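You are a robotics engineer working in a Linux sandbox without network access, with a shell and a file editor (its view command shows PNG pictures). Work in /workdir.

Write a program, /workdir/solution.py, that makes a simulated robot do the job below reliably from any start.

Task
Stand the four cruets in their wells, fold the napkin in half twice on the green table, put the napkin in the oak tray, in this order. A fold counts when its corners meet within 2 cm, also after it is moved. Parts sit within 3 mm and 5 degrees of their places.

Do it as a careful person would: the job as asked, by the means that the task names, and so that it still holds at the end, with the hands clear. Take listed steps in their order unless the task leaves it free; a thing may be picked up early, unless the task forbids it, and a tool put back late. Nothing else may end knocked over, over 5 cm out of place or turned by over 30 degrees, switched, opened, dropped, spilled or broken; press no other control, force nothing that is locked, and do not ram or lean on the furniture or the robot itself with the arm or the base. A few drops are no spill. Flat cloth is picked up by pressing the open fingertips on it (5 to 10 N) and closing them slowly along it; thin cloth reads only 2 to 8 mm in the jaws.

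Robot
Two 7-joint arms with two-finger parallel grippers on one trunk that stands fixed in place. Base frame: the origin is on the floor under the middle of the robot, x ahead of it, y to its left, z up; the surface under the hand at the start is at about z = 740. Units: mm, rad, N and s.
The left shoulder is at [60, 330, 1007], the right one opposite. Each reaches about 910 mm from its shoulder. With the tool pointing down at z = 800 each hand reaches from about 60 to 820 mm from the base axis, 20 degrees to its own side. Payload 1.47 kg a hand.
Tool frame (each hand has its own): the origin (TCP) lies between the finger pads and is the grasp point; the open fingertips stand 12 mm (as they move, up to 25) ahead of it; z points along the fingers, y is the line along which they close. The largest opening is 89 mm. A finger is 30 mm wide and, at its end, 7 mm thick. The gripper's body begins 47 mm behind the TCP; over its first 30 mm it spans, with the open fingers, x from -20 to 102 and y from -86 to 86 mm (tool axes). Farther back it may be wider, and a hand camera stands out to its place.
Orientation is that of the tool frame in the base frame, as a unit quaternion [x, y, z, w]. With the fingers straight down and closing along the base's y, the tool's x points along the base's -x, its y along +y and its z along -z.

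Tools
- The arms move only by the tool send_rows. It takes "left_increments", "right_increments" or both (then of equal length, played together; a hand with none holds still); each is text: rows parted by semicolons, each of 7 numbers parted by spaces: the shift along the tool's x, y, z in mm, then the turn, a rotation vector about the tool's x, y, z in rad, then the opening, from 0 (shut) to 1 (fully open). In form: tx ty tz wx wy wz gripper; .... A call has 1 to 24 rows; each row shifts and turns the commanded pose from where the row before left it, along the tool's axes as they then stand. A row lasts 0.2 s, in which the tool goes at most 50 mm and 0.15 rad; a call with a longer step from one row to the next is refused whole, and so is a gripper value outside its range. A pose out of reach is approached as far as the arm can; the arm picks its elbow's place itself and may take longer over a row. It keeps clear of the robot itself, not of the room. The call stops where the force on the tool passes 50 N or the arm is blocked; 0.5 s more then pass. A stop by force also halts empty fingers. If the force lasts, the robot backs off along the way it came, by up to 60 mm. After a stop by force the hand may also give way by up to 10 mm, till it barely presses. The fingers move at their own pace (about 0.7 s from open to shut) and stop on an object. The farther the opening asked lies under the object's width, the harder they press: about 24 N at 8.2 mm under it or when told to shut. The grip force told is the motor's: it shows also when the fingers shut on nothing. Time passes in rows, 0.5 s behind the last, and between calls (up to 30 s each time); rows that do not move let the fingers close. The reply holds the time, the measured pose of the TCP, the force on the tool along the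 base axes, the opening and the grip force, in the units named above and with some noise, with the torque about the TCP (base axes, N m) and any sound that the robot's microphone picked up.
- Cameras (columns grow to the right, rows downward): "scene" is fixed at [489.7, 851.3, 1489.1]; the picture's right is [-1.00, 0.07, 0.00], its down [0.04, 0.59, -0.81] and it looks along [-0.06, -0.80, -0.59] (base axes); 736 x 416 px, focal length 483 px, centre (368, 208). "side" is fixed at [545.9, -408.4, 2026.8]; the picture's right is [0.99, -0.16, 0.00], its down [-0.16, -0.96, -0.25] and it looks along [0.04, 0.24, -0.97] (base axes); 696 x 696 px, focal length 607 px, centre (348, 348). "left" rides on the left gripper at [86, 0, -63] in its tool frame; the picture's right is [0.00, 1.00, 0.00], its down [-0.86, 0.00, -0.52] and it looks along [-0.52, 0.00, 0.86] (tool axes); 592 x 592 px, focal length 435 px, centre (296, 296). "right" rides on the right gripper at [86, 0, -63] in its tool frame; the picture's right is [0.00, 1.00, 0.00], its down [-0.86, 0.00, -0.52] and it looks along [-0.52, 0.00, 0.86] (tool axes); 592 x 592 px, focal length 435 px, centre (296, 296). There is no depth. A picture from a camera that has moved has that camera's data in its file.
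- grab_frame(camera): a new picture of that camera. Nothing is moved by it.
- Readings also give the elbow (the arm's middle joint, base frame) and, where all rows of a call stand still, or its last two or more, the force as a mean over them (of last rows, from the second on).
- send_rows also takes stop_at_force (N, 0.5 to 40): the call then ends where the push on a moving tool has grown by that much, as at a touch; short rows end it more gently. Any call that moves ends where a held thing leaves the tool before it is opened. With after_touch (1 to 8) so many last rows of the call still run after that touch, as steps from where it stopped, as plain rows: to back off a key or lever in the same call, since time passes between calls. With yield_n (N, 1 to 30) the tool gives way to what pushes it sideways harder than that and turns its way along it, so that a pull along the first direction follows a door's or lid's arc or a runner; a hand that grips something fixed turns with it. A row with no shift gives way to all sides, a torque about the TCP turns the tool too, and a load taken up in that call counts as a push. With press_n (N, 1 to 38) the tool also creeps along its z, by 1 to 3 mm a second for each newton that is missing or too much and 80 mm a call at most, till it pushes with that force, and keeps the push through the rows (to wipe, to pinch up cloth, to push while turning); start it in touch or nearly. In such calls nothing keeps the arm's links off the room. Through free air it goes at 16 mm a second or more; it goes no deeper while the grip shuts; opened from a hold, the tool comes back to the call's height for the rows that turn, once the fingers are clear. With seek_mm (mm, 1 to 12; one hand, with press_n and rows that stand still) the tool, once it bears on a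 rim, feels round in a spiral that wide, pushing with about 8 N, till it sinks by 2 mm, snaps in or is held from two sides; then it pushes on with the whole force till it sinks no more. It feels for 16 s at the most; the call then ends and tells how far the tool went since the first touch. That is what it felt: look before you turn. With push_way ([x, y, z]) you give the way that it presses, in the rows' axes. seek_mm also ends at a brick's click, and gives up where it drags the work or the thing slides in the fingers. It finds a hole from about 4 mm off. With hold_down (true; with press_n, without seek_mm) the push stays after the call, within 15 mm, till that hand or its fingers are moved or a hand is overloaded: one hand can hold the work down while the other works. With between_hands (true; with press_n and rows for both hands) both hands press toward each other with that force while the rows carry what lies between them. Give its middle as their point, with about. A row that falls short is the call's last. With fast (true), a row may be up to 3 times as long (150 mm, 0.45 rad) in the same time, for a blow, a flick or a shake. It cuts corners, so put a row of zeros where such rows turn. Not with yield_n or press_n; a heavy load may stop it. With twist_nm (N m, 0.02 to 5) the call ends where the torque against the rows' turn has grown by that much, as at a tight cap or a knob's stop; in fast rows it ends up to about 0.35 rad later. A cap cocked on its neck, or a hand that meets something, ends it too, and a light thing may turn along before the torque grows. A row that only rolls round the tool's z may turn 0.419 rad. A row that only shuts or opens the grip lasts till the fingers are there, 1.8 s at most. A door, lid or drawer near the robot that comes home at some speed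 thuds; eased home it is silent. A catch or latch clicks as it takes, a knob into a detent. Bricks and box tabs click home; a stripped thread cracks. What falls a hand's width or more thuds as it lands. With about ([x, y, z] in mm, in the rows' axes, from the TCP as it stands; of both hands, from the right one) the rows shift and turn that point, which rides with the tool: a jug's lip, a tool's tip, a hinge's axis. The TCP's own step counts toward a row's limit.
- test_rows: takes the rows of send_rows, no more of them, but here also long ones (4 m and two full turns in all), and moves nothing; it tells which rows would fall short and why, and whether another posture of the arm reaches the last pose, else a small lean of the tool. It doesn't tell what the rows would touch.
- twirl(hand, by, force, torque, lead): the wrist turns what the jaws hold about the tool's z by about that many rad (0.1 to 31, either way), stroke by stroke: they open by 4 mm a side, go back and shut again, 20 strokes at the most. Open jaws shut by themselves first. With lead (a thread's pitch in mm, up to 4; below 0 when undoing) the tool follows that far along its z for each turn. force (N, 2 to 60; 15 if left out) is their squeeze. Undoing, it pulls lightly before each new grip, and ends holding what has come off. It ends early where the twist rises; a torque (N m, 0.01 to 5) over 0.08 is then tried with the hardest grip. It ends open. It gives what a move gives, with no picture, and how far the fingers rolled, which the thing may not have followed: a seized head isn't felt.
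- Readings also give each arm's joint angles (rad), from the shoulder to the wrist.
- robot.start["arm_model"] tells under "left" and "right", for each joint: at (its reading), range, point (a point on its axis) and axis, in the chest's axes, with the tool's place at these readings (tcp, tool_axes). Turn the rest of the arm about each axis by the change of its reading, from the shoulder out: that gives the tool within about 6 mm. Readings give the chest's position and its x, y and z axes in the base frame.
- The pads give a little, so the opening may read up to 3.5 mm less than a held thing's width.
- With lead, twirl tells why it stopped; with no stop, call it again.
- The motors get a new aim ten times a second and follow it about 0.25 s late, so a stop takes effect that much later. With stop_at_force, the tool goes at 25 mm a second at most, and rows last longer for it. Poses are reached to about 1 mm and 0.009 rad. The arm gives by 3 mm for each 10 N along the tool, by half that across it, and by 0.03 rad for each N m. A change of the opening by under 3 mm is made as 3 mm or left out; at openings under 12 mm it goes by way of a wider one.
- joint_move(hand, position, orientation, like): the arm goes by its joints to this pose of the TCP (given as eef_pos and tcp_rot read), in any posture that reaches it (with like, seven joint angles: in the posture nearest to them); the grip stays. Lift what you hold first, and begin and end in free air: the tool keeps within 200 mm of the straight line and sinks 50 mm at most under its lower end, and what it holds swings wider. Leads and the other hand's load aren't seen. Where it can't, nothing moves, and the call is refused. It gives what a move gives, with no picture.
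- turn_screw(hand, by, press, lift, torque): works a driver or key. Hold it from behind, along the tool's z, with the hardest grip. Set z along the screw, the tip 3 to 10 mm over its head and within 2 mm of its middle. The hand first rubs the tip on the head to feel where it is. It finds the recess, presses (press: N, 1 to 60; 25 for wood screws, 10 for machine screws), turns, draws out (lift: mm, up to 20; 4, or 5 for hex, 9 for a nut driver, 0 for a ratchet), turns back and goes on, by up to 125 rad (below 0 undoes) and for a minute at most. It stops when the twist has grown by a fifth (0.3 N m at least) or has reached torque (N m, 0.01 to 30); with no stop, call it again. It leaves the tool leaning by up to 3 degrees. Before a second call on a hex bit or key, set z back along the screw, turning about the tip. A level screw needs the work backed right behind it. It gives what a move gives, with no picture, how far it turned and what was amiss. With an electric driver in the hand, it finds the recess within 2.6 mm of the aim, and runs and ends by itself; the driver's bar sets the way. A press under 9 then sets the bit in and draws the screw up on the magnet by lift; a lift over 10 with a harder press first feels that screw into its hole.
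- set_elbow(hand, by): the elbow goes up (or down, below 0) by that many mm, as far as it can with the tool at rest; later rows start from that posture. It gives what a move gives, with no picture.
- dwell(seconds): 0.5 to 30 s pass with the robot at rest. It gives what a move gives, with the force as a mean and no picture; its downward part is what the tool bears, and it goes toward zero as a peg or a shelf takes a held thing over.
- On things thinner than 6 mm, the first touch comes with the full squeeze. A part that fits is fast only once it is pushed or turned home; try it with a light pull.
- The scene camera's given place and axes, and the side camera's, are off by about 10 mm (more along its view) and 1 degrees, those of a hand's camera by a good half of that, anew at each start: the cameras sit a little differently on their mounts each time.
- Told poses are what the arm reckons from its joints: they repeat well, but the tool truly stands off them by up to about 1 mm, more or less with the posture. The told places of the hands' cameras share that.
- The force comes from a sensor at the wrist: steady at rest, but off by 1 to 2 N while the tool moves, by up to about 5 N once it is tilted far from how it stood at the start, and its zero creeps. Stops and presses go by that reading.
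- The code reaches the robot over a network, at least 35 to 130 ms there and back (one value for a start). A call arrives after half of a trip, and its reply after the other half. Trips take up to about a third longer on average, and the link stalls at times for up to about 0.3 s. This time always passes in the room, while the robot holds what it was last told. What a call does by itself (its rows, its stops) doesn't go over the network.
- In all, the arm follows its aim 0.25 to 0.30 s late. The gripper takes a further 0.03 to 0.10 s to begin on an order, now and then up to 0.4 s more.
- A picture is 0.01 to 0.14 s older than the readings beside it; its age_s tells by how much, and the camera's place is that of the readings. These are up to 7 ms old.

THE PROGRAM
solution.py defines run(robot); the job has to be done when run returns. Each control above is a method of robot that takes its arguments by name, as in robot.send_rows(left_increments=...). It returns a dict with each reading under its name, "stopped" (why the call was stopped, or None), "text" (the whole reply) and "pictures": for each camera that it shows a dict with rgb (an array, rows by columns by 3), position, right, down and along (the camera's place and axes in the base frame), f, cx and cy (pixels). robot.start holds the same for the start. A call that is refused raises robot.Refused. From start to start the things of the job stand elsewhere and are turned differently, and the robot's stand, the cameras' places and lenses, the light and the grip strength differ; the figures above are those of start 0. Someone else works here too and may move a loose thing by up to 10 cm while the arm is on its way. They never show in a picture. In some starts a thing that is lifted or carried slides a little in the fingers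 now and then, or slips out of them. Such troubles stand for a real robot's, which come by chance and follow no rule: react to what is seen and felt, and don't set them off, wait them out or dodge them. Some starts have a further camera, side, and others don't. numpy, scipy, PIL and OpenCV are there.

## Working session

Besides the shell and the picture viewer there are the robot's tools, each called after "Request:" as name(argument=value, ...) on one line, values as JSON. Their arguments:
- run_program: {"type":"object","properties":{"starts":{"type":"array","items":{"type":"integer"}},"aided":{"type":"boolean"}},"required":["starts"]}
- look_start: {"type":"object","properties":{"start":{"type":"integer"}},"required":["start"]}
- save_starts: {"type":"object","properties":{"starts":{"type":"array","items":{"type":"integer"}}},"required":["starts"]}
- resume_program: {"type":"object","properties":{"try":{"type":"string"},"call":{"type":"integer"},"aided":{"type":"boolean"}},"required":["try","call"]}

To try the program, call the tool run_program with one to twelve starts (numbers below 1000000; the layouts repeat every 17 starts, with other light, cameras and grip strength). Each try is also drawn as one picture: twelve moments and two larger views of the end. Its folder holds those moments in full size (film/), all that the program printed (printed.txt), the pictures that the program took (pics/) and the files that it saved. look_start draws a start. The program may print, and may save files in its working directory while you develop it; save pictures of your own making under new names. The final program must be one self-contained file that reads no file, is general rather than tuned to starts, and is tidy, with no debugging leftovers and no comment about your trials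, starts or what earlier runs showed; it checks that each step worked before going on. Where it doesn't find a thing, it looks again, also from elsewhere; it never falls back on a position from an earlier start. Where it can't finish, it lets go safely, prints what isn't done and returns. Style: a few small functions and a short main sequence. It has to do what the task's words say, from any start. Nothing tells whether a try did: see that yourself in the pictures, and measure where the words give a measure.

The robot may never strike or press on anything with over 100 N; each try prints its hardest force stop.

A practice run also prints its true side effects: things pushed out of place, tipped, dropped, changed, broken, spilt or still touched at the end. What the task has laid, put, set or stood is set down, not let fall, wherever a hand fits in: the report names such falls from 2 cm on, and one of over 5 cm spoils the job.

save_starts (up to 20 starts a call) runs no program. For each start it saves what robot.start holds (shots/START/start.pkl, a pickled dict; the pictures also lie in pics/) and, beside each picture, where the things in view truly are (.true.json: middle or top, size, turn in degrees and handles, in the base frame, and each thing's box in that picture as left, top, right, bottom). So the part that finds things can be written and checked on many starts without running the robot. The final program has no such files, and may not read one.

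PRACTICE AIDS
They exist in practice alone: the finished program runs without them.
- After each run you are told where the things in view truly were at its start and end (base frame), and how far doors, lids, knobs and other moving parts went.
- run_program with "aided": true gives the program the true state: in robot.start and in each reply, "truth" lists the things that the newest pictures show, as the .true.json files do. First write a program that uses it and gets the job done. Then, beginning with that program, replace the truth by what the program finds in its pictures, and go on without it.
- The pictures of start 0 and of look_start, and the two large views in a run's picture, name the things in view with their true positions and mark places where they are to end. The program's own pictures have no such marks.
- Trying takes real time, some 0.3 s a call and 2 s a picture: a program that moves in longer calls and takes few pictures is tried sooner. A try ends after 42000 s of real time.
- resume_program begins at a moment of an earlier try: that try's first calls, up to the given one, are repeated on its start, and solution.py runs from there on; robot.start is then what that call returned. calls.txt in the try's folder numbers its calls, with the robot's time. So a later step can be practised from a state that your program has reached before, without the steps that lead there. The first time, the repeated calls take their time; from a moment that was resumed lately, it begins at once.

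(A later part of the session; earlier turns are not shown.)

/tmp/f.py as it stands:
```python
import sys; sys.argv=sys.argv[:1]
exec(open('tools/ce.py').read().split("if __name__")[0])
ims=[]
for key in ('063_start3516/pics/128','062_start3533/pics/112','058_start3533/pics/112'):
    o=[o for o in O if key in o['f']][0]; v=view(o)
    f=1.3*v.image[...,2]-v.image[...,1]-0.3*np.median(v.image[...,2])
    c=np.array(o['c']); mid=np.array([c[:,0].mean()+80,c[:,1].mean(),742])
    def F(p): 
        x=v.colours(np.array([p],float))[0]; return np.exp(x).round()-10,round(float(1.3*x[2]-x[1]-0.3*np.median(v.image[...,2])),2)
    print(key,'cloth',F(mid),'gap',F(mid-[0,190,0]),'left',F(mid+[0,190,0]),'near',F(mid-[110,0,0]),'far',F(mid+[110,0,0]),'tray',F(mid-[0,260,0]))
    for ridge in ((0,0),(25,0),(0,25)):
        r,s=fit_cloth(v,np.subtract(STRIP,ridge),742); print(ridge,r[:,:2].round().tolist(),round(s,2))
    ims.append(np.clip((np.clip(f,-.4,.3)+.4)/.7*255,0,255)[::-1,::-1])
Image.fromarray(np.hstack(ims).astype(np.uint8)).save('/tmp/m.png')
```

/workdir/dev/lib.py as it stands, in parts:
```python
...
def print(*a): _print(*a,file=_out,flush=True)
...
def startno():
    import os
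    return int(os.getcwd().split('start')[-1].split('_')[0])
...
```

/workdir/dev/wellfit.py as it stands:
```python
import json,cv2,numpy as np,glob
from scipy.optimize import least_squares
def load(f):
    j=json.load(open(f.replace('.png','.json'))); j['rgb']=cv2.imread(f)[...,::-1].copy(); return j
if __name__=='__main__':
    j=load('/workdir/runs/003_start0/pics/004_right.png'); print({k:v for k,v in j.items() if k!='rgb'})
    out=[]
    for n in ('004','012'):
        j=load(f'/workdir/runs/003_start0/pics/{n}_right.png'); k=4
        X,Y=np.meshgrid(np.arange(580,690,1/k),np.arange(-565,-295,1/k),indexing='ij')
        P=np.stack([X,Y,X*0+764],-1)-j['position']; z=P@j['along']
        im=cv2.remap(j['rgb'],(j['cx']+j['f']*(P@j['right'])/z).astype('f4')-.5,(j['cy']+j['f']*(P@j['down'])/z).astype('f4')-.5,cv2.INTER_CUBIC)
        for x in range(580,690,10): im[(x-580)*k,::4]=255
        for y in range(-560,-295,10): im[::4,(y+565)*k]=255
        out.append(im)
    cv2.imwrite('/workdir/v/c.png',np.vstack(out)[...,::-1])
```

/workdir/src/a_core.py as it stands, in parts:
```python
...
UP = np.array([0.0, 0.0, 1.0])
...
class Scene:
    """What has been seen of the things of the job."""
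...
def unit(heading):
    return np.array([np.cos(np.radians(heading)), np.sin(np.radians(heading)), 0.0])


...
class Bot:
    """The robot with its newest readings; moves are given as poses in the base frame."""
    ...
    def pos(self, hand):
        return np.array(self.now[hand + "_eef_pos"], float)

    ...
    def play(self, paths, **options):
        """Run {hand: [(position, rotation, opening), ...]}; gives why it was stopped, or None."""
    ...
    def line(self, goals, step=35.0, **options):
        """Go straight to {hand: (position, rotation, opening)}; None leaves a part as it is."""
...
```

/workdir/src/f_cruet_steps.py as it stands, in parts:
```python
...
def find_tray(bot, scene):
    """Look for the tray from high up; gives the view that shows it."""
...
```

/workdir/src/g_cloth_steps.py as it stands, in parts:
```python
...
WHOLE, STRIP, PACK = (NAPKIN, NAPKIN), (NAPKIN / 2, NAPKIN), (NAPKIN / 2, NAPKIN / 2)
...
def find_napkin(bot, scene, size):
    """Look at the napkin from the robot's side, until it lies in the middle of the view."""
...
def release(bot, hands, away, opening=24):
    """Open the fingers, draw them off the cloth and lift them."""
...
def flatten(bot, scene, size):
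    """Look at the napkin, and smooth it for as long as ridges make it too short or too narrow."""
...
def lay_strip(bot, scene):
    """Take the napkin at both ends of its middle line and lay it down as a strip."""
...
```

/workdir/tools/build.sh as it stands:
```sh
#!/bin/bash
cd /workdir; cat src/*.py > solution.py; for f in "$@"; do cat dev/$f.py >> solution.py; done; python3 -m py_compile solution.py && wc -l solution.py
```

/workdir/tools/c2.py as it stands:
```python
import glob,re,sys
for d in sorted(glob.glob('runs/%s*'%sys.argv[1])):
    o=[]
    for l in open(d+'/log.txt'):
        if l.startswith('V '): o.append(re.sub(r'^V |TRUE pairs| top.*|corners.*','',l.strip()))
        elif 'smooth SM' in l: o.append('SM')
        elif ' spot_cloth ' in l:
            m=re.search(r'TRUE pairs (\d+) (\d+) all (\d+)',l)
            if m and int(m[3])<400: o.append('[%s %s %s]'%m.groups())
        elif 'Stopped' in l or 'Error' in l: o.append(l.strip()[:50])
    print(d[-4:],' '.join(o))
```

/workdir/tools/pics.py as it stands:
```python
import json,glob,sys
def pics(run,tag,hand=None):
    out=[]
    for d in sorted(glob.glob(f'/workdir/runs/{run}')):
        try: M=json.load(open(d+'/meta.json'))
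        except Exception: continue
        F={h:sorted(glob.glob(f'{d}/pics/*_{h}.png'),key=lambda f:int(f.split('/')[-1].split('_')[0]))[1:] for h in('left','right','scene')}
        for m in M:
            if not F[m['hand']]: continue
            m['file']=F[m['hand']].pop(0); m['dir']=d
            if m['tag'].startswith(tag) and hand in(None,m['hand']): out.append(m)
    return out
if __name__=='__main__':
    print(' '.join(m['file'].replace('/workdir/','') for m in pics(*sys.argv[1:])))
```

Request:
run_program(starts=[3516,3518,3521,3523,3527,3540,3525,3528,3530,3533,3535,3538], aided=true)

```text
start 3516: the program ran to its end; ended at 226 s after 110 calls; force stops 0; side effects: none; picture: runs/071_start3516/film.png
truly, at the start (base frame, mm): salt shaker middle [550.0, 281.0, 771.0], turned -129.0 degrees; pepper shaker middle [653.0, 342.0, 773.0], turned 91.0 degrees; vinegar cruet middle [408.0, 330.0, 785.0], turned 124.0 degrees; oil cruet middle [737.0, 279.0, 785.0], turned -90.0 degrees; napkin middle [521.0, 6.0, 741.0], its own corners [[701.0, -150.0, 741.0], [675.0, 186.0, 741.0], [341.0, 160.0, 741.0], [363.0, -170.0, 741.0]], 100% lying open; green table top [695.0, -33.0, 740.0], turned 90.0 degrees; oak tray top [474.0, -330.0, 748.0], turned 90.0 degrees; oak tray middle [510.0, -330.0, 752.0], turned -90.0 degrees
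truly, at the end (base frame, mm): salt shaker middle [550.0, 281.0, 771.0], turned -129.0 degrees; pepper shaker middle [653.0, 342.0, 773.0], turned 91.0 degrees; vinegar cruet middle [408.0, 330.0, 785.0], turned 124.0 degrees; oil cruet middle [737.0, 279.0, 785.0], turned -90.0 degrees; napkin middle [532.0, 3.0, 740.0], its own corners [[703.0, -163.0, 741.0], [697.0, 175.0, 741.0], [360.0, 167.0, 741.0], [367.0, -170.0, 741.0]], 100% lying open; green table top [695.0, -33.0, 740.0], turned 90.0 degrees; oak tray top [474.0, -330.0, 748.0], turned 90.0 degrees; oak tray middle [510.0, -330.0, 752.0], turned -90.0 degrees; tray leaflet middle [841.0, -302.0, 873.0], turned -93.0 degrees

start 3518: the program ran to its end; ended at 228 s after 125 calls; force stops 0; side effects: none; picture: runs/071_start3518/film.png
truly, at the start (base frame, mm): salt shaker middle [389.0, 217.0, 771.0], turned 177.0 degrees; pepper shaker middle [458.0, 300.0, 773.0], turned -67.0 degrees; vinegar cruet middle [601.0, 383.0, 785.0], turned -100.0 degrees; oil cruet middle [683.0, 265.0, 785.0], turned 56.0 degrees; napkin middle [578.0, 68.0, 742.0], its own corners [[768.0, -73.0, 741.0], [723.0, 249.0, 741.0], [390.0, 204.0, 740.0], [432.0, -116.0, 741.0]], 98% lying open; green table top [745.0, -33.0, 740.0], turned 90.0 degrees; oak tray top [524.0, -330.0, 748.0], turned 90.0 degrees; oak tray middle [560.0, -330.0, 752.0], turned -90.0 degrees
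truly, at the end (base frame, mm): salt shaker middle [389.0, 217.0, 771.0], turned 177.0 degrees; pepper shaker middle [458.0, 300.0, 773.0], turned -67.0 degrees; vinegar cruet middle [601.0, 383.0, 785.0], turned -100.0 degrees; oil cruet middle [683.0, 265.0, 785.0], turned 56.0 degrees; napkin middle [585.0, 65.0, 741.0], its own corners [[768.0, -83.0, 741.0], [730.0, 253.0, 741.0], [403.0, 210.0, 741.0], [434.0, -121.0, 741.0]], 100% lying open; green table top [745.0, -33.0, 740.0], turned 90.0 degrees; oak tray top [524.0, -330.0, 748.0], turned 90.0 degrees; oak tray middle [560.0, -330.0, 752.0], turned -90.0 degrees; tray leaflet middle [978.0, -222.0, 873.0], turned -94.0 degrees

start 3521: the program ran to its end; ended at 231 s after 124 calls; force stops 0; side effects: none; picture: runs/071_start3521/film.png
truly, at the start (base frame, mm): salt shaker middle [296.0, 328.0, 771.0], turned -48.0 degrees; pepper shaker middle [296.0, 390.0, 773.0], turned -177.0 degrees; vinegar cruet middle [480.0, 376.0, 785.0], turned 64.0 degrees; oil cruet middle [706.0, 302.0, 785.0], turned 84.0 degrees; napkin middle [445.0, 82.0, 741.0], its own corners [[636.0, -60.0, 741.0], [586.0, 273.0, 741.0], [254.0, 222.0, 741.0], [300.0, -105.0, 741.0]], 100% lying open; green table top [595.0, 17.0, 740.0], turned 90.0 degrees; oak tray top [374.0, -280.0, 748.0], turned 90.0 degrees; oak tray middle [410.0, -280.0, 752.0], turned -90.0 degrees
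truly, at the end (base frame, mm): salt shaker middle [296.0, 328.0, 771.0], turned -48.0 degrees; pepper shaker middle [296.0, 390.0, 773.0], turned -177.0 degrees; vinegar cruet middle [480.0, 376.0, 785.0], turned 64.0 degrees; oil cruet middle [706.0, 302.0, 785.0], turned 84.0 degrees; napkin middle [459.0, 74.0, 741.0], its own corners [[646.0, -77.0, 741.0], [604.0, 256.0, 741.0], [272.0, 222.0, 741.0], [317.0, -109.0, 741.0]], 99% lying open; green table top [595.0, 17.0, 740.0], turned 90.0 degrees; oak tray top [374.0, -280.0, 748.0], turned 90.0 degrees; oak tray middle [410.0, -280.0, 752.0], turned -90.0 degrees; tray leaflet middle [816.0, -183.0, 873.0], turned -99.0 degrees

start 3523: the program ran to its end; ended at 237 s after 123 calls; force stops 0; side effects: none; picture: runs/071_start3523/film.png
truly, at the start (base frame, mm): salt shaker middle [575.0, 254.0, 771.0], turned 114.0 degrees; pepper shaker middle [456.0, 369.0, 773.0], turned 58.0 degrees; vinegar cruet middle [427.0, 229.0, 785.0], turned -125.0 degrees; oil cruet middle [605.0, 356.0, 785.0], turned -62.0 degrees; napkin middle [563.0, 6.0, 741.0], its own corners [[766.0, -120.0, 741.0], [689.0, 205.0, 741.0], [362.0, 130.0, 741.0], [435.0, -193.0, 741.0]], 100% lying open; green table top [745.0, -33.0, 740.0], turned 90.0 degrees; oak tray top [524.0, -330.0, 748.0], turned 90.0 degrees; oak tray middle [560.0, -330.0, 752.0], turned -90.0 degrees
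truly, at the end (base frame, mm): salt shaker middle [575.0, 254.0, 771.0], turned 114.0 degrees; pepper shaker middle [456.0, 369.0, 773.0], turned 58.0 degrees; vinegar cruet middle [427.0, 229.0, 785.0], turned -125.0 degrees; oil cruet middle [605.0, 356.0, 785.0], turned -62.0 degrees; napkin middle [576.0, 1.0, 741.0], its own corners [[778.0, -125.0, 741.0], [698.0, 199.0, 741.0], [372.0, 124.0, 741.0], [458.0, -202.0, 741.0]], 99% lying open; green table top [745.0, -33.0, 740.0], turned 90.0 degrees; oak tray top [524.0, -330.0, 748.0], turned 90.0 degrees; oak tray middle [560.0, -330.0, 752.0], turned -90.0 degrees; tray leaflet middle [968.0, -187.0, 873.0], turned -73.0 degrees

start 3527: the program ran to its end; ended at 199 s after 115 calls; force stops 0; side effects: none; picture: runs/071_start3527/film.png
truly, at the start (base frame, mm): salt shaker middle [315.0, 330.0, 771.0], turned -113.0 degrees; pepper shaker middle [484.0, 406.0, 773.0], turned 5.0 degrees; vinegar cruet middle [437.0, 273.0, 785.0], turned 61.0 degrees; oil cruet middle [549.0, 380.0, 785.0], turned -164.0 degrees; napkin middle [428.0, 4.0, 741.0], its own corners [[613.0, -146.0, 741.0], [577.0, 188.0, 741.0], [243.0, 152.0, 741.0], [275.0, -177.0, 741.0]], 100% lying open; green table top [595.0, -33.0, 740.0], turned 90.0 degrees; oak tray middle [410.0, -330.0, 752.0], turned -90.0 degrees; tray leaflet middle [802.0, -276.0, 873.0], turned -79.0 degrees
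truly, at the end (base frame, mm): salt shaker middle [315.0, 330.0, 771.0], turned -113.0 degrees; pepper shaker middle [484.0, 406.0, 773.0], turned 5.0 degrees; vinegar cruet middle [437.0, 273.0, 785.0], turned 61.0 degrees; oil cruet middle [549.0, 380.0, 785.0], turned -164.0 degrees; napkin middle [441.0, 4.0, 740.0], its own corners [[637.0, -133.0, 741.0], [576.0, 200.0, 741.0], [245.0, 138.0, 741.0], [306.0, -193.0, 741.0]], 100% lying open; green table top [595.0, -33.0, 740.0], turned 90.0 degrees; oak tray top [374.0, -330.0, 748.0], turned 90.0 degrees; oak tray middle [410.0, -330.0, 752.0], turned -90.0 degrees; tray leaflet middle [802.0, -276.0, 873.0], turned -79.0 degrees

start 3540: the program ran to its end; ended at 202 s after 105 calls; force stops 0; side effects: none; picture: runs/071_start3540/film.png
truly, at the start (base frame, mm): salt shaker middle [575.0, 254.0, 771.0], turned 114.0 degrees; pepper shaker middle [456.0, 369.0, 773.0], turned 58.0 degrees; vinegar cruet middle [427.0, 229.0, 785.0], turned -125.0 degrees; oil cruet middle [605.0, 356.0, 785.0], turned -62.0 degrees; napkin middle [563.0, 6.0, 741.0], its own corners [[766.0, -120.0, 741.0], [689.0, 205.0, 741.0], [362.0, 130.0, 741.0], [435.0, -193.0, 741.0]], 100% lying open; green table top [745.0, -33.0, 740.0], turned 90.0 degrees; oak tray top [524.0, -330.0, 748.0], turned 90.0 degrees; oak tray middle [560.0, -330.0, 752.0], turned -90.0 degrees
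truly, at the end (base frame, mm): salt shaker middle [575.0, 254.0, 771.0], turned 114.0 degrees; pepper shaker middle [456.0, 369.0, 773.0], turned 58.0 degrees; vinegar cruet middle [427.0, 229.0, 785.0], turned -125.0 degrees; oil cruet middle [605.0, 356.0, 785.0], turned -62.0 degrees; napkin middle [577.0, 8.0, 740.0], its own corners [[781.0, -116.0, 741.0], [702.0, 209.0, 741.0], [374.0, 131.0, 741.0], [453.0, -196.0, 741.0]], 100% lying open; green table top [745.0, -33.0, 740.0], turned 90.0 degrees; oak tray top [524.0, -330.0, 748.0], turned 90.0 degrees; oak tray middle [560.0, -330.0, 752.0], turned -90.0 degrees; tray leaflet middle [968.0, -187.0, 873.0], turned -73.0 degrees

start 3525: the program ran to its end; ended at 227 s after 126 calls; force stops 0; side effects: none; picture: runs/071_start3525/film.png
truly, at the start (base frame, mm): salt shaker middle [663.0, 227.0, 771.0], turned 57.0 degrees; pepper shaker middle [487.0, 255.0, 773.0], turned 172.0 degrees; vinegar cruet middle [361.0, 366.0, 785.0], turned -7.0 degrees; oil cruet middle [251.0, 401.0, 785.0], turned -129.0 degrees; napkin middle [408.0, 55.0, 741.0], its own corners [[592.0, -96.0, 741.0], [558.0, 238.0, 741.0], [224.0, 204.0, 741.0], [254.0, -125.0, 741.0]], 100% lying open; green table top [595.0, -33.0, 740.0], turned 90.0 degrees; oak tray top [374.0, -330.0, 748.0], turned 90.0 degrees; oak tray middle [410.0, -330.0, 752.0], turned -90.0 degrees; tray leaflet middle [780.0, -297.0, 873.0], turned -95.0 degrees
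truly, at the end (base frame, mm): salt shaker middle [663.0, 227.0, 771.0], turned 57.0 degrees; pepper shaker middle [487.0, 255.0, 773.0], turned 172.0 degrees; vinegar cruet middle [361.0, 366.0, 785.0], turned -7.0 degrees; oil cruet middle [251.0, 401.0, 785.0], turned -129.0 degrees; napkin middle [426.0, 53.0, 741.0], its own corners [[592.0, -104.0, 741.0], [575.0, 229.0, 741.0], [244.0, 203.0, 741.0], [292.0, -132.0, 741.0]], 94% lying open; green table top [595.0, -33.0, 740.0], turned 90.0 degrees; oak tray top [374.0, -330.0, 748.0], turned 90.0 degrees; oak tray middle [410.0, -330.0, 752.0], turned -90.0 degrees; tray leaflet middle [780.0, -297.0, 873.0], turned -95.0 degrees

start 3528: the program ran to its end; ended at 237 s after 126 calls; force stops 0; side effects: none; picture: runs/071_start3528/film.png
truly, at the start (base frame, mm): salt shaker middle [593.0, 268.0, 771.0], turned 111.0 degrees; pepper shaker middle [343.0, 316.0, 773.0], turned -168.0 degrees; vinegar cruet middle [490.0, 387.0, 785.0], turned 0.0 degrees; oil cruet middle [766.0, 340.0, 785.0], turned -51.0 degrees; napkin middle [447.0, 63.0, 741.0], its own corners [[642.0, -75.0, 741.0], [583.0, 256.0, 741.0], [254.0, 198.0, 741.0], [307.0, -129.0, 741.0]], 100% lying open; green table top [645.0, -33.0, 740.0], turned 90.0 degrees; oak tray top [424.0, -330.0, 748.0], turned 90.0 degrees; oak tray middle [460.0, -330.0, 752.0], turned -90.0 degrees
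truly, at the end (base frame, mm): salt shaker middle [593.0, 268.0, 771.0], turned 111.0 degrees; pepper shaker middle [343.0, 316.0, 773.0], turned -168.0 degrees; vinegar cruet middle [490.0, 387.0, 785.0], turned 0.0 degrees; oil cruet middle [766.0, 340.0, 785.0], turned -51.0 degrees; napkin middle [458.0, 72.0, 741.0], its own corners [[661.0, -45.0, 741.0], [576.0, 278.0, 741.0], [255.0, 187.0, 741.0], [341.0, -135.0, 741.0]], 99% lying open; green table top [645.0, -33.0, 740.0], turned 90.0 degrees; oak tray top [424.0, -330.0, 748.0], turned 90.0 degrees; oak tray middle [460.0, -330.0, 752.0], turned -90.0 degrees; tray leaflet middle [850.0, -193.0, 873.0], turned -98.0 degrees

start 3530: the program ran to its end; ended at 218 s after 109 calls; force stops 0; side effects: none; picture: runs/071_start3530/film.png
truly, at the start (base frame, mm): salt shaker middle [424.0, 228.0, 771.0], turned 151.0 degrees; pepper shaker middle [724.0, 218.0, 773.0], turned 13.0 degrees; vinegar cruet middle [520.0, 232.0, 785.0], turned 95.0 degrees; oil cruet middle [713.0, 292.0, 785.0], turned -131.0 degrees; napkin middle [518.0, 11.0, 741.0], its own corners [[707.0, -134.0, 741.0], [661.0, 200.0, 741.0], [329.0, 154.0, 741.0], [371.0, -174.0, 741.0]], 100% lying open; green table top [695.0, -33.0, 740.0], turned 90.0 degrees; oak tray top [474.0, -330.0, 748.0], turned 90.0 degrees; oak tray middle [510.0, -330.0, 752.0], turned -90.0 degrees
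truly, at the end (base frame, mm): salt shaker middle [424.0, 228.0, 771.0], turned 151.0 degrees; pepper shaker middle [724.0, 218.0, 773.0], turned 13.0 degrees; vinegar cruet middle [520.0, 232.0, 785.0], turned 95.0 degrees; oil cruet middle [713.0, 292.0, 785.0], turned -131.0 degrees; napkin middle [531.0, 11.0, 740.0], its own corners [[707.0, -151.0, 741.0], [692.0, 187.0, 741.0], [356.0, 170.0, 741.0], [370.0, -165.0, 741.0]], 100% lying open; green table top [695.0, -33.0, 740.0], turned 90.0 degrees; oak tray top [474.0, -330.0, 748.0], turned 90.0 degrees; oak tray middle [510.0, -330.0, 752.0], turned -90.0 degrees; tray leaflet middle [928.0, -227.0, 873.0], turned -94.0 degrees

start 3533: the program ran to its end; ended at 205 s after 109 calls; force stops 0; side effects: none; picture: runs/071_start3533/film.png
truly, at the start (base frame, mm): salt shaker middle [550.0, 281.0, 771.0], turned -129.0 degrees; pepper shaker middle [653.0, 342.0, 773.0], turned 91.0 degrees; vinegar cruet middle [408.0, 330.0, 785.0], turned 124.0 degrees; oil cruet middle [737.0, 279.0, 785.0], turned -90.0 degrees; napkin middle [521.0, 6.0, 741.0], its own corners [[701.0, -150.0, 741.0], [675.0, 186.0, 741.0], [341.0, 160.0, 741.0], [363.0, -170.0, 741.0]], 100% lying open; green table top [695.0, -33.0, 740.0], turned 90.0 degrees; oak tray top [474.0, -330.0, 748.0], turned 90.0 degrees; oak tray middle [510.0, -330.0, 752.0], turned -90.0 degrees; tray leaflet middle [841.0, -302.0, 873.0], turned -93.0 degrees
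truly, at the end (base frame, mm): salt shaker middle [550.0, 281.0, 771.0], turned -129.0 degrees; pepper shaker middle [653.0, 342.0, 773.0], turned 91.0 degrees; vinegar cruet middle [408.0, 330.0, 785.0], turned 124.0 degrees; oil cruet middle [737.0, 279.0, 785.0], turned -90.0 degrees; napkin middle [546.0, 6.0, 740.0], its own corners [[722.0, -156.0, 741.0], [707.0, 182.0, 741.0], [371.0, 165.0, 741.0], [385.0, -169.0, 741.0]], 100% lying open; green table top [695.0, -33.0, 740.0], turned 90.0 degrees; oak tray top [474.0, -330.0, 748.0], turned 90.0 degrees; oak tray middle [510.0, -330.0, 752.0], turned -90.0 degrees; tray leaflet middle [841.0, -302.0, 873.0], turned -93.0 degrees

start 3535: the program ran to its end; ended at 210 s after 120 calls; force stops 0; side effects: none; picture: runs/071_start3535/film.png
truly, at the start (base frame, mm): salt shaker middle [389.0, 217.0, 771.0], turned 177.0 degrees; pepper shaker middle [458.0, 300.0, 773.0], turned -67.0 degrees; vinegar cruet middle [601.0, 382.0, 785.0], turned -100.0 degrees; oil cruet middle [683.0, 264.0, 785.0], turned 56.0 degrees; napkin middle [578.0, 68.0, 742.0], its own corners [[768.0, -73.0, 741.0], [723.0, 249.0, 741.0], [390.0, 204.0, 740.0], [432.0, -116.0, 741.0]], 98% lying open; green table top [745.0, -33.0, 740.0], turned 90.0 degrees; oak tray top [524.0, -330.0, 748.0], turned 90.0 degrees; oak tray middle [560.0, -330.0, 752.0], turned -90.0 degrees
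truly, at the end (base frame, mm): salt shaker middle [389.0, 217.0, 771.0], turned 177.0 degrees; pepper shaker middle [458.0, 300.0, 773.0], turned -67.0 degrees; vinegar cruet middle [601.0, 382.0, 785.0], turned -100.0 degrees; oil cruet middle [683.0, 264.0, 785.0], turned 56.0 degrees; napkin middle [599.0, 68.0, 741.0], its own corners [[796.0, -59.0, 741.0], [716.0, 262.0, 741.0], [403.0, 197.0, 741.0], [469.0, -132.0, 741.0]], 99% lying open; green table top [745.0, -33.0, 740.0], turned 90.0 degrees; oak tray top [524.0, -330.0, 748.0], turned 90.0 degrees; oak tray middle [560.0, -330.0, 752.0], turned -90.0 degrees; tray leaflet middle [978.0, -222.0, 873.0], turned -94.0 degrees

start 3538: the program ran to its end; ended at 190 s after 106 calls; force stops 0; side effects: none; picture: runs/071_start3538/film.png
truly, at the start (base frame, mm): salt shaker middle [296.0, 328.0, 771.0], turned -48.0 degrees; pepper shaker middle [296.0, 390.0, 773.0], turned -177.0 degrees; vinegar cruet middle [480.0, 376.0, 785.0], turned 64.0 degrees; oil cruet middle [706.0, 302.0, 785.0], turned 84.0 degrees; napkin middle [445.0, 82.0, 741.0], its own corners [[636.0, -60.0, 741.0], [586.0, 273.0, 741.0], [254.0, 222.0, 741.0], [300.0, -105.0, 741.0]], 100% lying open; green table top [595.0, 17.0, 740.0], turned 90.0 degrees; oak tray top [374.0, -280.0, 748.0], turned 90.0 degrees; oak tray middle [410.0, -280.0, 752.0], turned -90.0 degrees
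truly, at the end (base frame, mm): salt shaker middle [296.0, 328.0, 771.0], turned -48.0 degrees; pepper shaker middle [296.0, 390.0, 773.0], turned -177.0 degrees; vinegar cruet middle [480.0, 376.0, 785.0], turned 64.0 degrees; oil cruet middle [706.0, 302.0, 785.0], turned 84.0 degrees; napkin middle [460.0, 80.0, 741.0], its own corners [[630.0, -84.0, 741.0], [620.0, 254.0, 741.0], [286.0, 238.0, 741.0], [306.0, -96.0, 741.0]], 98% lying open; green table top [595.0, 17.0, 740.0], turned 90.0 degrees; oak tray top [374.0, -280.0, 748.0], turned 90.0 degrees; oak tray middle [410.0, -280.0, 752.0], turned -90.0 degrees; tray leaflet middle [816.0, -183.0, 873.0], turned -99.0 degrees
```

```bash
cd /workdir; python3 tools/c2.py 071 | cut -c1-200
```

```text
3516 old 18 88.4 88.4 88.4 88.8 88.8 88.4 88.8 88.8 Stopped the fingers get no hold of the napkin
3518 new 18 SM 88.3 88.7 88.7 88.7 88.7 88.7 88.7 88.7 Stopped the fingers get no hold of the napkin
3521 old 26 88.8 88.8 88.8 88.8 88.8 88.8 SM 88.8 88.8 Stopped the fingers get no hold of the napkin
3523 new 26 88.3 88.3 88.8 88.8 SM 88.8 88.8 88.8 88.8 Stopped the fingers get no hold of the napkin
3525 old 26 88.9 88.9 88.9 88.9 88.9 88.9 SM 88.9 88.9 Stopped the fingers get no hold of the napkin
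3527 old 18 88.9 88.9 88.9 88.9 88.9 88.9 88.9 88.9 Stopped the fingers get no hold of the napkin
3528 new 26 88.7 88.7 88.7 88.4 SM 88.7 88.7 88.7 88.7 Stopped the fingers get no hold of the napkin
3530 old 18 88.8 88.8 88.5 88.8 88.8 88.5 88.5 88.8 Stopped the fingers get no hold of the napkin
3533 new 18 88.8 88.8 88.8 88.8 88.8 88.4 88.8 88.8 Stopped the fingers get no hold of the napkin
3535 old 26 SM 88.8 88.8 88.8 88.8 88.8 88.8 88.3 88.8 Stopped the fingers get no hold of the napkin
3538 new 26 88.9 88.9 88.9 88.4 88.9 88.9 88.4 88.4 Stopped the fingers get no hold of the napkin
3540 new 18 89.0 89.0 88.3 88.3 88.3 89.0 89.0 89.0 Stopped the fingers get no hold of the napkin
```

```bash
cd /workdir; cat > dev/e41.py <<'E'

_k=[3516,3518,3521,3523,3527,3540,3525,3528,3530,3533,3535,3538].index(startno())
LOW=[20,20,32,32][_k%4]; print('V','new' if _k%2 else 'old',LOW)
def lay(bot, ends, rots, heading, lean):
    paths = {hand: [] for hand in ends}
    new=_k%2
    for ahead in np.linspace(-280, 0, 15) if new else np.interp(np.linspace(0,1,13),[0, 0.4, 0.92, 1],[-235, -135, -14, 0]):
        height = np.interp(ahead, [-280 if new else -235, -135, -14, 0], [(182 if new else 162)-LOW, 140-LOW, 15, 10])
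        trailing = Rot.from_rotvec(unit(heading + 90) * np.radians(lean * max(0, 1 + ahead / 160)))
        for hand, end in ends.items():
            rot = trailing * rots[hand]
            paths[hand].append((end + unit(heading) * ahead + UP * height - rot.apply([0, 0, 25]), rot, 0))
    bot.line({hand: (bot.pos(hand) + UP * ((164 if new else 158)-LOW), None, None) for hand in ends}, step=30)
    bot.line({hand: (path[0][0]+UP*(0 if new else 14),path[0][1], None) for hand, path in paths.items()}, step=30)
    bot.play(paths)
    release(bot, ends, UP * 60 + unit(heading) * 35)
def _run(robot):
    bot,scene=Bot(robot),Scene(); find_tray(bot,scene)
    try:
        flatten(bot,scene,WHOLE); lay_strip(bot,scene); find_napkin(bot,scene,STRIP)
    except Failed as e: print('Stopped',e)
E
tools/build.sh log e41
```

```text
1309 solution.py
```

Request:
run_program(starts=[3516,3518,3521,3523,3527,3540,3525,3528,3530,3533,3535,3538], aided=true)

```text
start 3516: the program ran to its end; ended at 65 s after 36 calls; force stops 0; side effects: none; picture: runs/072_start3516/film.png
truly, at the start (base frame, mm): salt shaker middle [550.0, 281.0, 771.0], turned -129.0 degrees; pepper shaker middle [653.0, 342.0, 773.0], turned 91.0 degrees; vinegar cruet middle [408.0, 330.0, 785.0], turned 124.0 degrees; oil cruet middle [737.0, 279.0, 785.0], turned -90.0 degrees; napkin middle [521.0, 6.0, 741.0], its own corners [[701.0, -150.0, 741.0], [675.0, 186.0, 741.0], [341.0, 160.0, 741.0], [363.0, -170.0, 741.0]], 100% lying open; green table top [695.0, -33.0, 740.0], turned 90.0 degrees; oak tray top [474.0, -330.0, 748.0], turned 90.0 degrees; oak tray middle [510.0, -330.0, 752.0], turned -90.0 degrees
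truly, at the end (base frame, mm): salt shaker middle [550.0, 281.0, 771.0], turned -129.0 degrees; pepper shaker middle [653.0, 342.0, 773.0], turned 91.0 degrees; vinegar cruet middle [408.0, 330.0, 785.0], turned 124.0 degrees; oil cruet middle [737.0, 279.0, 785.0], turned -90.0 degrees; napkin middle [501.0, 18.0, 742.0], its own corners [[420.0, -150.0, 741.0], [426.0, 188.0, 741.0], [419.0, 185.0, 741.0], [418.0, -151.0, 742.0]], 52% lying open; green table top [695.0, -33.0, 740.0], turned 90.0 degrees; oak tray top [474.0, -330.0, 748.0], turned 90.0 degrees

start 3518: the program ran to its end; ended at 90 s after 53 calls; force stops 0; side effects: none; picture: runs/072_start3518/film.png
truly, at the start (base frame, mm): salt shaker middle [389.0, 217.0, 771.0], turned 177.0 degrees; pepper shaker middle [458.0, 300.0, 773.0], turned -67.0 degrees; vinegar cruet middle [601.0, 383.0, 785.0], turned -100.0 degrees; oil cruet middle [683.0, 265.0, 785.0], turned 56.0 degrees; napkin middle [578.0, 68.0, 742.0], its own corners [[768.0, -73.0, 741.0], [723.0, 249.0, 741.0], [390.0, 204.0, 740.0], [432.0, -116.0, 741.0]], 98% lying open; green table top [745.0, -33.0, 740.0], turned 90.0 degrees; oak tray top [524.0, -330.0, 748.0], turned 90.0 degrees; oak tray middle [560.0, -330.0, 752.0], turned -90.0 degrees
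truly, at the end (base frame, mm): salt shaker middle [389.0, 217.0, 771.0], turned 177.0 degrees; pepper shaker middle [458.0, 300.0, 773.0], turned -67.0 degrees; vinegar cruet middle [601.0, 383.0, 785.0], turned -100.0 degrees; oil cruet middle [683.0, 265.0, 785.0], turned 56.0 degrees; napkin middle [519.0, 13.0, 741.0], its own corners [[438.0, -154.0, 741.0], [443.0, 185.0, 741.0], [440.0, 180.0, 741.0], [437.0, -156.0, 742.0]], 51% lying open; green table top [745.0, -33.0, 740.0], turned 90.0 degrees; oak tray top [524.0, -330.0, 748.0], turned 90.0 degrees

start 3521: the program ran to its end; ended at 72 s after 38 calls; force stops 0; side effects: none; picture: runs/072_start3521/film.png
truly, at the start (base frame, mm): salt shaker middle [296.0, 328.0, 771.0], turned -48.0 degrees; pepper shaker middle [296.0, 390.0, 773.0], turned -177.0 degrees; vinegar cruet middle [480.0, 376.0, 785.0], turned 64.0 degrees; oil cruet middle [706.0, 302.0, 785.0], turned 84.0 degrees; napkin middle [445.0, 82.0, 741.0], its own corners [[636.0, -60.0, 741.0], [586.0, 273.0, 741.0], [254.0, 222.0, 741.0], [300.0, -105.0, 741.0]], 100% lying open; green table top [595.0, 17.0, 740.0], turned 90.0 degrees; oak tray top [374.0, -280.0, 748.0], turned 90.0 degrees; oak tray middle [410.0, -280.0, 752.0], turned -90.0 degrees
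truly, at the end (base frame, mm): salt shaker middle [296.0, 328.0, 771.0], turned -48.0 degrees; pepper shaker middle [296.0, 390.0, 773.0], turned -177.0 degrees; vinegar cruet middle [480.0, 376.0, 785.0], turned 64.0 degrees; oil cruet middle [706.0, 302.0, 785.0], turned 84.0 degrees; napkin middle [504.0, 41.0, 743.0], its own corners [[459.0, -130.0, 741.0], [450.0, 208.0, 741.0], [446.0, 209.0, 741.0], [425.0, -127.0, 741.0]], 48% lying open; green table top [595.0, 17.0, 740.0], turned 90.0 degrees; oak tray top [374.0, -280.0, 748.0], turned 90.0 degrees

start 3523: the program ran to its end; ended at 60 s after 33 calls; force stops 0; side effects: none; picture: runs/072_start3523/film.png
truly, at the start (base frame, mm): salt shaker middle [575.0, 254.0, 771.0], turned 114.0 degrees; pepper shaker middle [456.0, 369.0, 773.0], turned 58.0 degrees; vinegar cruet middle [427.0, 229.0, 785.0], turned -125.0 degrees; oil cruet middle [605.0, 356.0, 785.0], turned -62.0 degrees; napkin middle [563.0, 6.0, 741.0], its own corners [[766.0, -120.0, 741.0], [689.0, 205.0, 741.0], [362.0, 130.0, 741.0], [435.0, -193.0, 741.0]], 100% lying open; green table top [745.0, -33.0, 740.0], turned 90.0 degrees; oak tray top [524.0, -330.0, 748.0], turned 90.0 degrees; oak tray middle [560.0, -330.0, 752.0], turned -90.0 degrees
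truly, at the end (base frame, mm): salt shaker middle [575.0, 254.0, 771.0], turned 114.0 degrees; pepper shaker middle [456.0, 369.0, 773.0], turned 58.0 degrees; vinegar cruet middle [427.0, 229.0, 785.0], turned -125.0 degrees; oil cruet middle [605.0, 356.0, 785.0], turned -62.0 degrees; napkin middle [525.0, 7.0, 741.0], its own corners [[465.0, -163.0, 741.0], [465.0, 174.0, 741.0], [429.0, 176.0, 741.0], [430.0, -162.0, 741.0]], 59% lying open; green table top [745.0, -33.0, 740.0], turned 90.0 degrees; oak tray top [524.0, -330.0, 748.0], turned 90.0 degrees

start 3527: the program ran to its end; ended at 65 s after 34 calls; force stops 0; side effects: none; picture: runs/072_start3527/film.png
truly, at the start (base frame, mm): salt shaker middle [315.0, 330.0, 771.0], turned -113.0 degrees; pepper shaker middle [484.0, 406.0, 773.0], turned 5.0 degrees; vinegar cruet middle [437.0, 273.0, 785.0], turned 61.0 degrees; oil cruet middle [549.0, 380.0, 785.0], turned -164.0 degrees; napkin middle [428.0, 4.0, 741.0], its own corners [[613.0, -146.0, 741.0], [577.0, 188.0, 741.0], [243.0, 152.0, 741.0], [275.0, -177.0, 741.0]], 100% lying open; green table top [595.0, -33.0, 740.0], turned 90.0 degrees; oak tray middle [410.0, -330.0, 752.0], turned -90.0 degrees; tray leaflet middle [802.0, -276.0, 873.0], turned -79.0 degrees
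truly, at the end (base frame, mm): salt shaker middle [315.0, 330.0, 771.0], turned -113.0 degrees; pepper shaker middle [484.0, 406.0, 773.0], turned 5.0 degrees; vinegar cruet middle [437.0, 273.0, 785.0], turned 61.0 degrees; oil cruet middle [549.0, 380.0, 785.0], turned -164.0 degrees; napkin middle [497.0, 11.0, 741.0], its own corners [[420.0, -160.0, 741.0], [419.0, 179.0, 741.0], [416.0, 179.0, 742.0], [420.0, -158.0, 742.0]], 51% lying open; green table top [595.0, -33.0, 740.0], turned 90.0 degrees; oak tray top [374.0, -330.0, 748.0], turned 90.0 degrees

start 3540: the program ran to its end; ended at 68 s after 37 calls; force stops 0; side effects: none; picture: runs/072_start3540/film.png
truly, at the start (base frame, mm): salt shaker middle [575.0, 254.0, 771.0], turned 114.0 degrees; pepper shaker middle [456.0, 369.0, 773.0], turned 58.0 degrees; vinegar cruet middle [427.0, 229.0, 785.0], turned -125.0 degrees; oil cruet middle [605.0, 356.0, 785.0], turned -62.0 degrees; napkin middle [563.0, 6.0, 741.0], its own corners [[766.0, -120.0, 741.0], [689.0, 205.0, 741.0], [362.0, 130.0, 741.0], [435.0, -193.0, 741.0]], 100% lying open; green table top [745.0, -33.0, 740.0], turned 90.0 degrees; oak tray top [524.0, -330.0, 748.0], turned 90.0 degrees; oak tray middle [560.0, -330.0, 752.0], turned -90.0 degrees
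truly, at the end (base frame, mm): salt shaker middle [575.0, 254.0, 771.0], turned 114.0 degrees; pepper shaker middle [456.0, 369.0, 773.0], turned 58.0 degrees; vinegar cruet middle [427.0, 229.0, 785.0], turned -125.0 degrees; oil cruet middle [605.0, 356.0, 785.0], turned -62.0 degrees; napkin middle [518.0, 10.0, 741.0], its own corners [[437.0, -160.0, 741.0], [439.0, 177.0, 741.0], [436.0, 178.0, 742.0], [436.0, -157.0, 741.0]], 53% lying open; green table top [745.0, -33.0, 740.0], turned 90.0 degrees; oak tray top [524.0, -330.0, 748.0], turned 90.0 degrees

start 3525: the program ran to its end; ended at 188 s after 121 calls; force stops 0; side effects: none; picture: runs/072_start3525/film.png
truly, at the start (base frame, mm): salt shaker middle [663.0, 227.0, 771.0], turned 57.0 degrees; pepper shaker middle [487.0, 255.0, 773.0], turned 172.0 degrees; vinegar cruet middle [361.0, 366.0, 785.0], turned -7.0 degrees; oil cruet middle [251.0, 401.0, 785.0], turned -129.0 degrees; napkin middle [408.0, 55.0, 741.0], its own corners [[592.0, -96.0, 741.0], [558.0, 238.0, 741.0], [224.0, 204.0, 741.0], [254.0, -125.0, 741.0]], 100% lying open; green table top [595.0, -33.0, 740.0], turned 90.0 degrees; oak tray top [374.0, -330.0, 748.0], turned 90.0 degrees; oak tray middle [410.0, -330.0, 752.0], turned -90.0 degrees; tray leaflet middle [780.0, -297.0, 873.0], turned -95.0 degrees
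truly, at the end (base frame, mm): salt shaker middle [663.0, 227.0, 771.0], turned 57.0 degrees; pepper shaker middle [487.0, 255.0, 773.0], turned 172.0 degrees; vinegar cruet middle [361.0, 366.0, 785.0], turned -7.0 degrees; oil cruet middle [251.0, 401.0, 785.0], turned -129.0 degrees; napkin middle [503.0, 13.0, 741.0], its own corners [[455.0, -155.0, 741.0], [457.0, 180.0, 741.0], [422.0, 183.0, 741.0], [419.0, -152.0, 741.0]], 51% lying open; green table top [595.0, -33.0, 740.0], turned 90.0 degrees; oak tray top [374.0, -330.0, 748.0], turned 90.0 degrees

start 3528: the program ran to its end; ended at 58 s after 35 calls; force stops 0; side effects: none; picture: runs/072_start3528/film.png
truly, at the start (base frame, mm): salt shaker middle [593.0, 268.0, 771.0], turned 111.0 degrees; pepper shaker middle [343.0, 316.0, 773.0], turned -168.0 degrees; vinegar cruet middle [490.0, 387.0, 785.0], turned 0.0 degrees; oil cruet middle [766.0, 340.0, 785.0], turned -51.0 degrees; napkin middle [447.0, 63.0, 741.0], its own corners [[642.0, -75.0, 741.0], [583.0, 256.0, 741.0], [254.0, 198.0, 741.0], [307.0, -129.0, 741.0]], 100% lying open; green table top [645.0, -33.0, 740.0], turned 90.0 degrees; oak tray top [424.0, -330.0, 748.0], turned 90.0 degrees; oak tray middle [460.0, -330.0, 752.0], turned -90.0 degrees
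truly, at the end (base frame, mm): salt shaker middle [593.0, 268.0, 771.0], turned 111.0 degrees; pepper shaker middle [343.0, 316.0, 773.0], turned -168.0 degrees; vinegar cruet middle [490.0, 387.0, 785.0], turned 0.0 degrees; oil cruet middle [766.0, 340.0, 785.0], turned -51.0 degrees; napkin middle [500.0, 9.0, 741.0], its own corners [[421.0, -161.0, 741.0], [421.0, 178.0, 741.0], [419.0, 178.0, 742.0], [420.0, -160.0, 741.0]], 51% lying open; green table top [645.0, -33.0, 740.0], turned 90.0 degrees; oak tray top [424.0, -330.0, 748.0], turned 90.0 degrees

start 3530: the program ran to its end; ended at 69 s after 34 calls; force stops 0; side effects: none; picture: runs/072_start3530/film.png
truly, at the start (base frame, mm): salt shaker middle [424.0, 228.0, 771.0], turned 151.0 degrees; pepper shaker middle [724.0, 218.0, 773.0], turned 13.0 degrees; vinegar cruet middle [520.0, 232.0, 785.0], turned 95.0 degrees; oil cruet middle [713.0, 292.0, 785.0], turned -131.0 degrees; napkin middle [518.0, 11.0, 741.0], its own corners [[707.0, -134.0, 741.0], [661.0, 200.0, 741.0], [329.0, 154.0, 741.0], [371.0, -174.0, 741.0]], 100% lying open; green table top [695.0, -33.0, 740.0], turned 90.0 degrees; oak tray top [474.0, -330.0, 748.0], turned 90.0 degrees; oak tray middle [510.0, -330.0, 752.0], turned -90.0 degrees
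truly, at the end (base frame, mm): salt shaker middle [424.0, 228.0, 771.0], turned 151.0 degrees; pepper shaker middle [724.0, 218.0, 773.0], turned 13.0 degrees; vinegar cruet middle [520.0, 232.0, 785.0], turned 95.0 degrees; oil cruet middle [713.0, 292.0, 785.0], turned -131.0 degrees; napkin middle [501.0, 11.0, 741.0], its own corners [[420.0, -158.0, 741.0], [422.0, 180.0, 741.0], [420.0, 180.0, 742.0], [418.0, -156.0, 741.0]], 50% lying open; green table top [695.0, -33.0, 740.0], turned 90.0 degrees; oak tray top [474.0, -330.0, 748.0], turned 90.0 degrees

start 3533: the program ran to its end; ended at 61 s after 35 calls; force stops 0; side effects: none; picture: runs/072_start3533/film.png
truly, at the start (base frame, mm): salt shaker middle [550.0, 281.0, 771.0], turned -129.0 degrees; pepper shaker middle [653.0, 342.0, 773.0], turned 91.0 degrees; vinegar cruet middle [408.0, 330.0, 785.0], turned 124.0 degrees; oil cruet middle [737.0, 279.0, 785.0], turned -90.0 degrees; napkin middle [521.0, 6.0, 741.0], its own corners [[701.0, -150.0, 741.0], [675.0, 186.0, 741.0], [341.0, 160.0, 741.0], [363.0, -170.0, 741.0]], 100% lying open; green table top [695.0, -33.0, 740.0], turned 90.0 degrees; oak tray top [474.0, -330.0, 748.0], turned 90.0 degrees; oak tray middle [510.0, -330.0, 752.0], turned -90.0 degrees; tray leaflet middle [841.0, -302.0, 873.0], turned -93.0 degrees
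truly, at the end (base frame, mm): salt shaker middle [550.0, 281.0, 771.0], turned -129.0 degrees; pepper shaker middle [653.0, 342.0, 773.0], turned 91.0 degrees; vinegar cruet middle [408.0, 330.0, 785.0], turned 124.0 degrees; oil cruet middle [737.0, 279.0, 785.0], turned -90.0 degrees; napkin middle [501.0, 6.0, 741.0], its own corners [[422.0, -165.0, 741.0], [421.0, 174.0, 741.0], [419.0, 174.0, 742.0], [420.0, -163.0, 741.0]], 50% lying open; green table top [695.0, -33.0, 740.0], turned 90.0 degrees; oak tray top [474.0, -330.0, 748.0], turned 90.0 degrees

start 3535: the program ran to its end; ended at 82 s after 47 calls; force stops 0; side effects: none; picture: runs/072_start3535/film.png
truly, at the start (base frame, mm): salt shaker middle [389.0, 217.0, 771.0], turned 177.0 degrees; pepper shaker middle [458.0, 300.0, 773.0], turned -67.0 degrees; vinegar cruet middle [601.0, 382.0, 785.0], turned -100.0 degrees; oil cruet middle [683.0, 264.0, 785.0], turned 56.0 degrees; napkin middle [578.0, 68.0, 742.0], its own corners [[768.0, -73.0, 741.0], [723.0, 249.0, 741.0], [390.0, 204.0, 740.0], [432.0, -116.0, 741.0]], 98% lying open; green table top [745.0, -33.0, 740.0], turned 90.0 degrees; oak tray top [524.0, -330.0, 748.0], turned 90.0 degrees; oak tray middle [560.0, -330.0, 752.0], turned -90.0 degrees
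truly, at the end (base frame, mm): salt shaker middle [389.0, 217.0, 771.0], turned 177.0 degrees; pepper shaker middle [458.0, 300.0, 773.0], turned -67.0 degrees; vinegar cruet middle [601.0, 382.0, 785.0], turned -100.0 degrees; oil cruet middle [683.0, 264.0, 785.0], turned 56.0 degrees; napkin middle [525.0, 10.0, 741.0], its own corners [[492.0, -158.0, 741.0], [493.0, 180.0, 741.0], [455.0, 175.0, 741.0], [459.0, -161.0, 742.0]], 47% lying open; green table top [745.0, -33.0, 740.0], turned 90.0 degrees; oak tray top [524.0, -330.0, 748.0], turned 90.0 degrees

start 3538: the program ran to its end; ended at 185 s after 116 calls; force stops 0; side effects: none; picture: runs/072_start3538/film.png
truly, at the start (base frame, mm): salt shaker middle [296.0, 328.0, 771.0], turned -48.0 degrees; pepper shaker middle [296.0, 390.0, 773.0], turned -177.0 degrees; vinegar cruet middle [480.0, 376.0, 785.0], turned 64.0 degrees; oil cruet middle [706.0, 302.0, 785.0], turned 84.0 degrees; napkin middle [445.0, 82.0, 741.0], its own corners [[636.0, -60.0, 741.0], [586.0, 273.0, 741.0], [254.0, 222.0, 741.0], [300.0, -105.0, 741.0]], 100% lying open; green table top [595.0, 17.0, 740.0], turned 90.0 degrees; oak tray top [374.0, -280.0, 748.0], turned 90.0 degrees; oak tray middle [410.0, -280.0, 752.0], turned -90.0 degrees
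truly, at the end (base frame, mm): salt shaker middle [296.0, 328.0, 771.0], turned -48.0 degrees; pepper shaker middle [296.0, 390.0, 773.0], turned -177.0 degrees; vinegar cruet middle [480.0, 376.0, 785.0], turned 64.0 degrees; oil cruet middle [706.0, 302.0, 785.0], turned 84.0 degrees; napkin middle [504.0, 56.0, 741.0], its own corners [[429.0, -126.0, 741.0], [408.0, 212.0, 741.0], [442.0, 238.0, 741.0], [423.0, -97.0, 742.0]], 54% lying open; green table top [595.0, 17.0, 740.0], turned 90.0 degrees; oak tray top [374.0, -280.0, 748.0], turned 90.0 degrees
```

```bash
cd /workdir; python3 tools/c2.py 072 | cut -c1-200
```

```text
3516 old 20 [2 8 339]
3518 new 20 SM [2 6 341]
3521 old 32 [34 4 339]
3523 new 32 [35 36 341]
3525 old 32 SM SM SM SM SM [36 35 340]
3527 old 20 [2 3 339]
3528 new 32 [1 2 339]
3530 old 20 [3 2 338]
3533 new 20 [3 2 339]
3535 old 32 SM [33 38 343]
3538 new 32 SM SM SM SM SM [30 43 364]
3540 new 20 [3 3 338]
```

```bash
cd /workdir; tools/build.sh; cat dev/base.py | head -30; python3 - <<'E'
import glob,re,numpy as np
G=[];B=[]
for d in sorted(glob.glob('runs/0[4-6]*')):
    try: L=open(d+'/log.txt').read().splitlines()
    except: continue
    for l in L:
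        m=re.search(r'spot_cloth \[\[\d+, (-?\d+).*\]\] \[(.*)\] (\S+) TRUE pairs (\d+) (\d+) all (\d+)',l)
        if m and int(m[5+1])<150 and int(m[1])<-330:
            e=np.array(m[2].split(),float).reshape(2,2)-168
            (G if int(m[6])<=15 else B).append((float(m[3]),float(abs(e).max()),float(abs(e.mean(0)).max()),int(m[6])))
G=np.array(G); print(len(G),np.sort(G[:,0])[:6],np.sort(G[:,1])[-6:],np.sort(G[:,2])[-6:]); print(B)
E
```

```text
1220 solution.py
import sys,glob,pickle,time,os; sys.path[:0]=['/workdir/tools','/workdir/dev']
exec(''.join(open(f).read() for f in sorted(glob.glob('/workdir/src/*.py'))))
from pics import pics
from wellfit import load
np.set_printoptions(precision=2,suppress=True,linewidth=200)
def V(m,mount=None):
    j=load(m['file']); j['position']=np.array(j['position'])
    if mount is None: mount=CAL.get(m['dir'].split('/')[-1]+('L' if m['hand']=='left' and m['tag']!='cruets' else '' if m['hand']=='right' else 'x'),np.zeros(6)).copy()
    return View(j,mount)
CAL=pickle.load(open('/workdir/v/mounts.pkl','rb')) if os.path.exists('/workdir/v/mounts.pkl') else {}
def tru(m,name,key='centre'):
    t=[t for t in m['truth'] if t['name']==name and key in t]; return t[0] if t else None
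def VM(m): return V(m,np.array(m['mount'])) if 'mount' in m else V(m)
def tfoot(m,c):
    t=tru(m,c.name); return None if t is None else np.array(t['centre'])-UP*(c.height+(0 if c.shaker else .5))/2
def held_pairs():
    out=[]
    for d in sorted(glob.glob('/workdir/runs/01[2-9]_*')):
        M=pics(d.split('/')[-1],'','right')
        for c in CRUETS:
            h=None
            for m in M:
                if abs(m['gap']-2*c.radius)>2 or not tru(m,c.name): continue
                if (m['tag'].startswith('held') or 'take' in m['tag']) and m['pos'][2]<800: h=m
                if h and (m['tag'].startswith('above') or 'insert' in m['tag']) and 880<m['pos'][2]<930 and tru(m,c.name)['tilt']<5: out.append((c,h,m)); h=None
    return out
61 [0.9  0.92 0.92 0.93 0.93 0.93] [ 9.  9.  9. 10. 10. 11.] [8.  8.  8.  8.5 8.5 8.5]
[(0.65, 4.0, 3.5, 100), (0.66, 25.0, 7.5, 39), (0.65, 10.0, 9.0, 37), (0.87, 24.0, 9.5, 35)]
```

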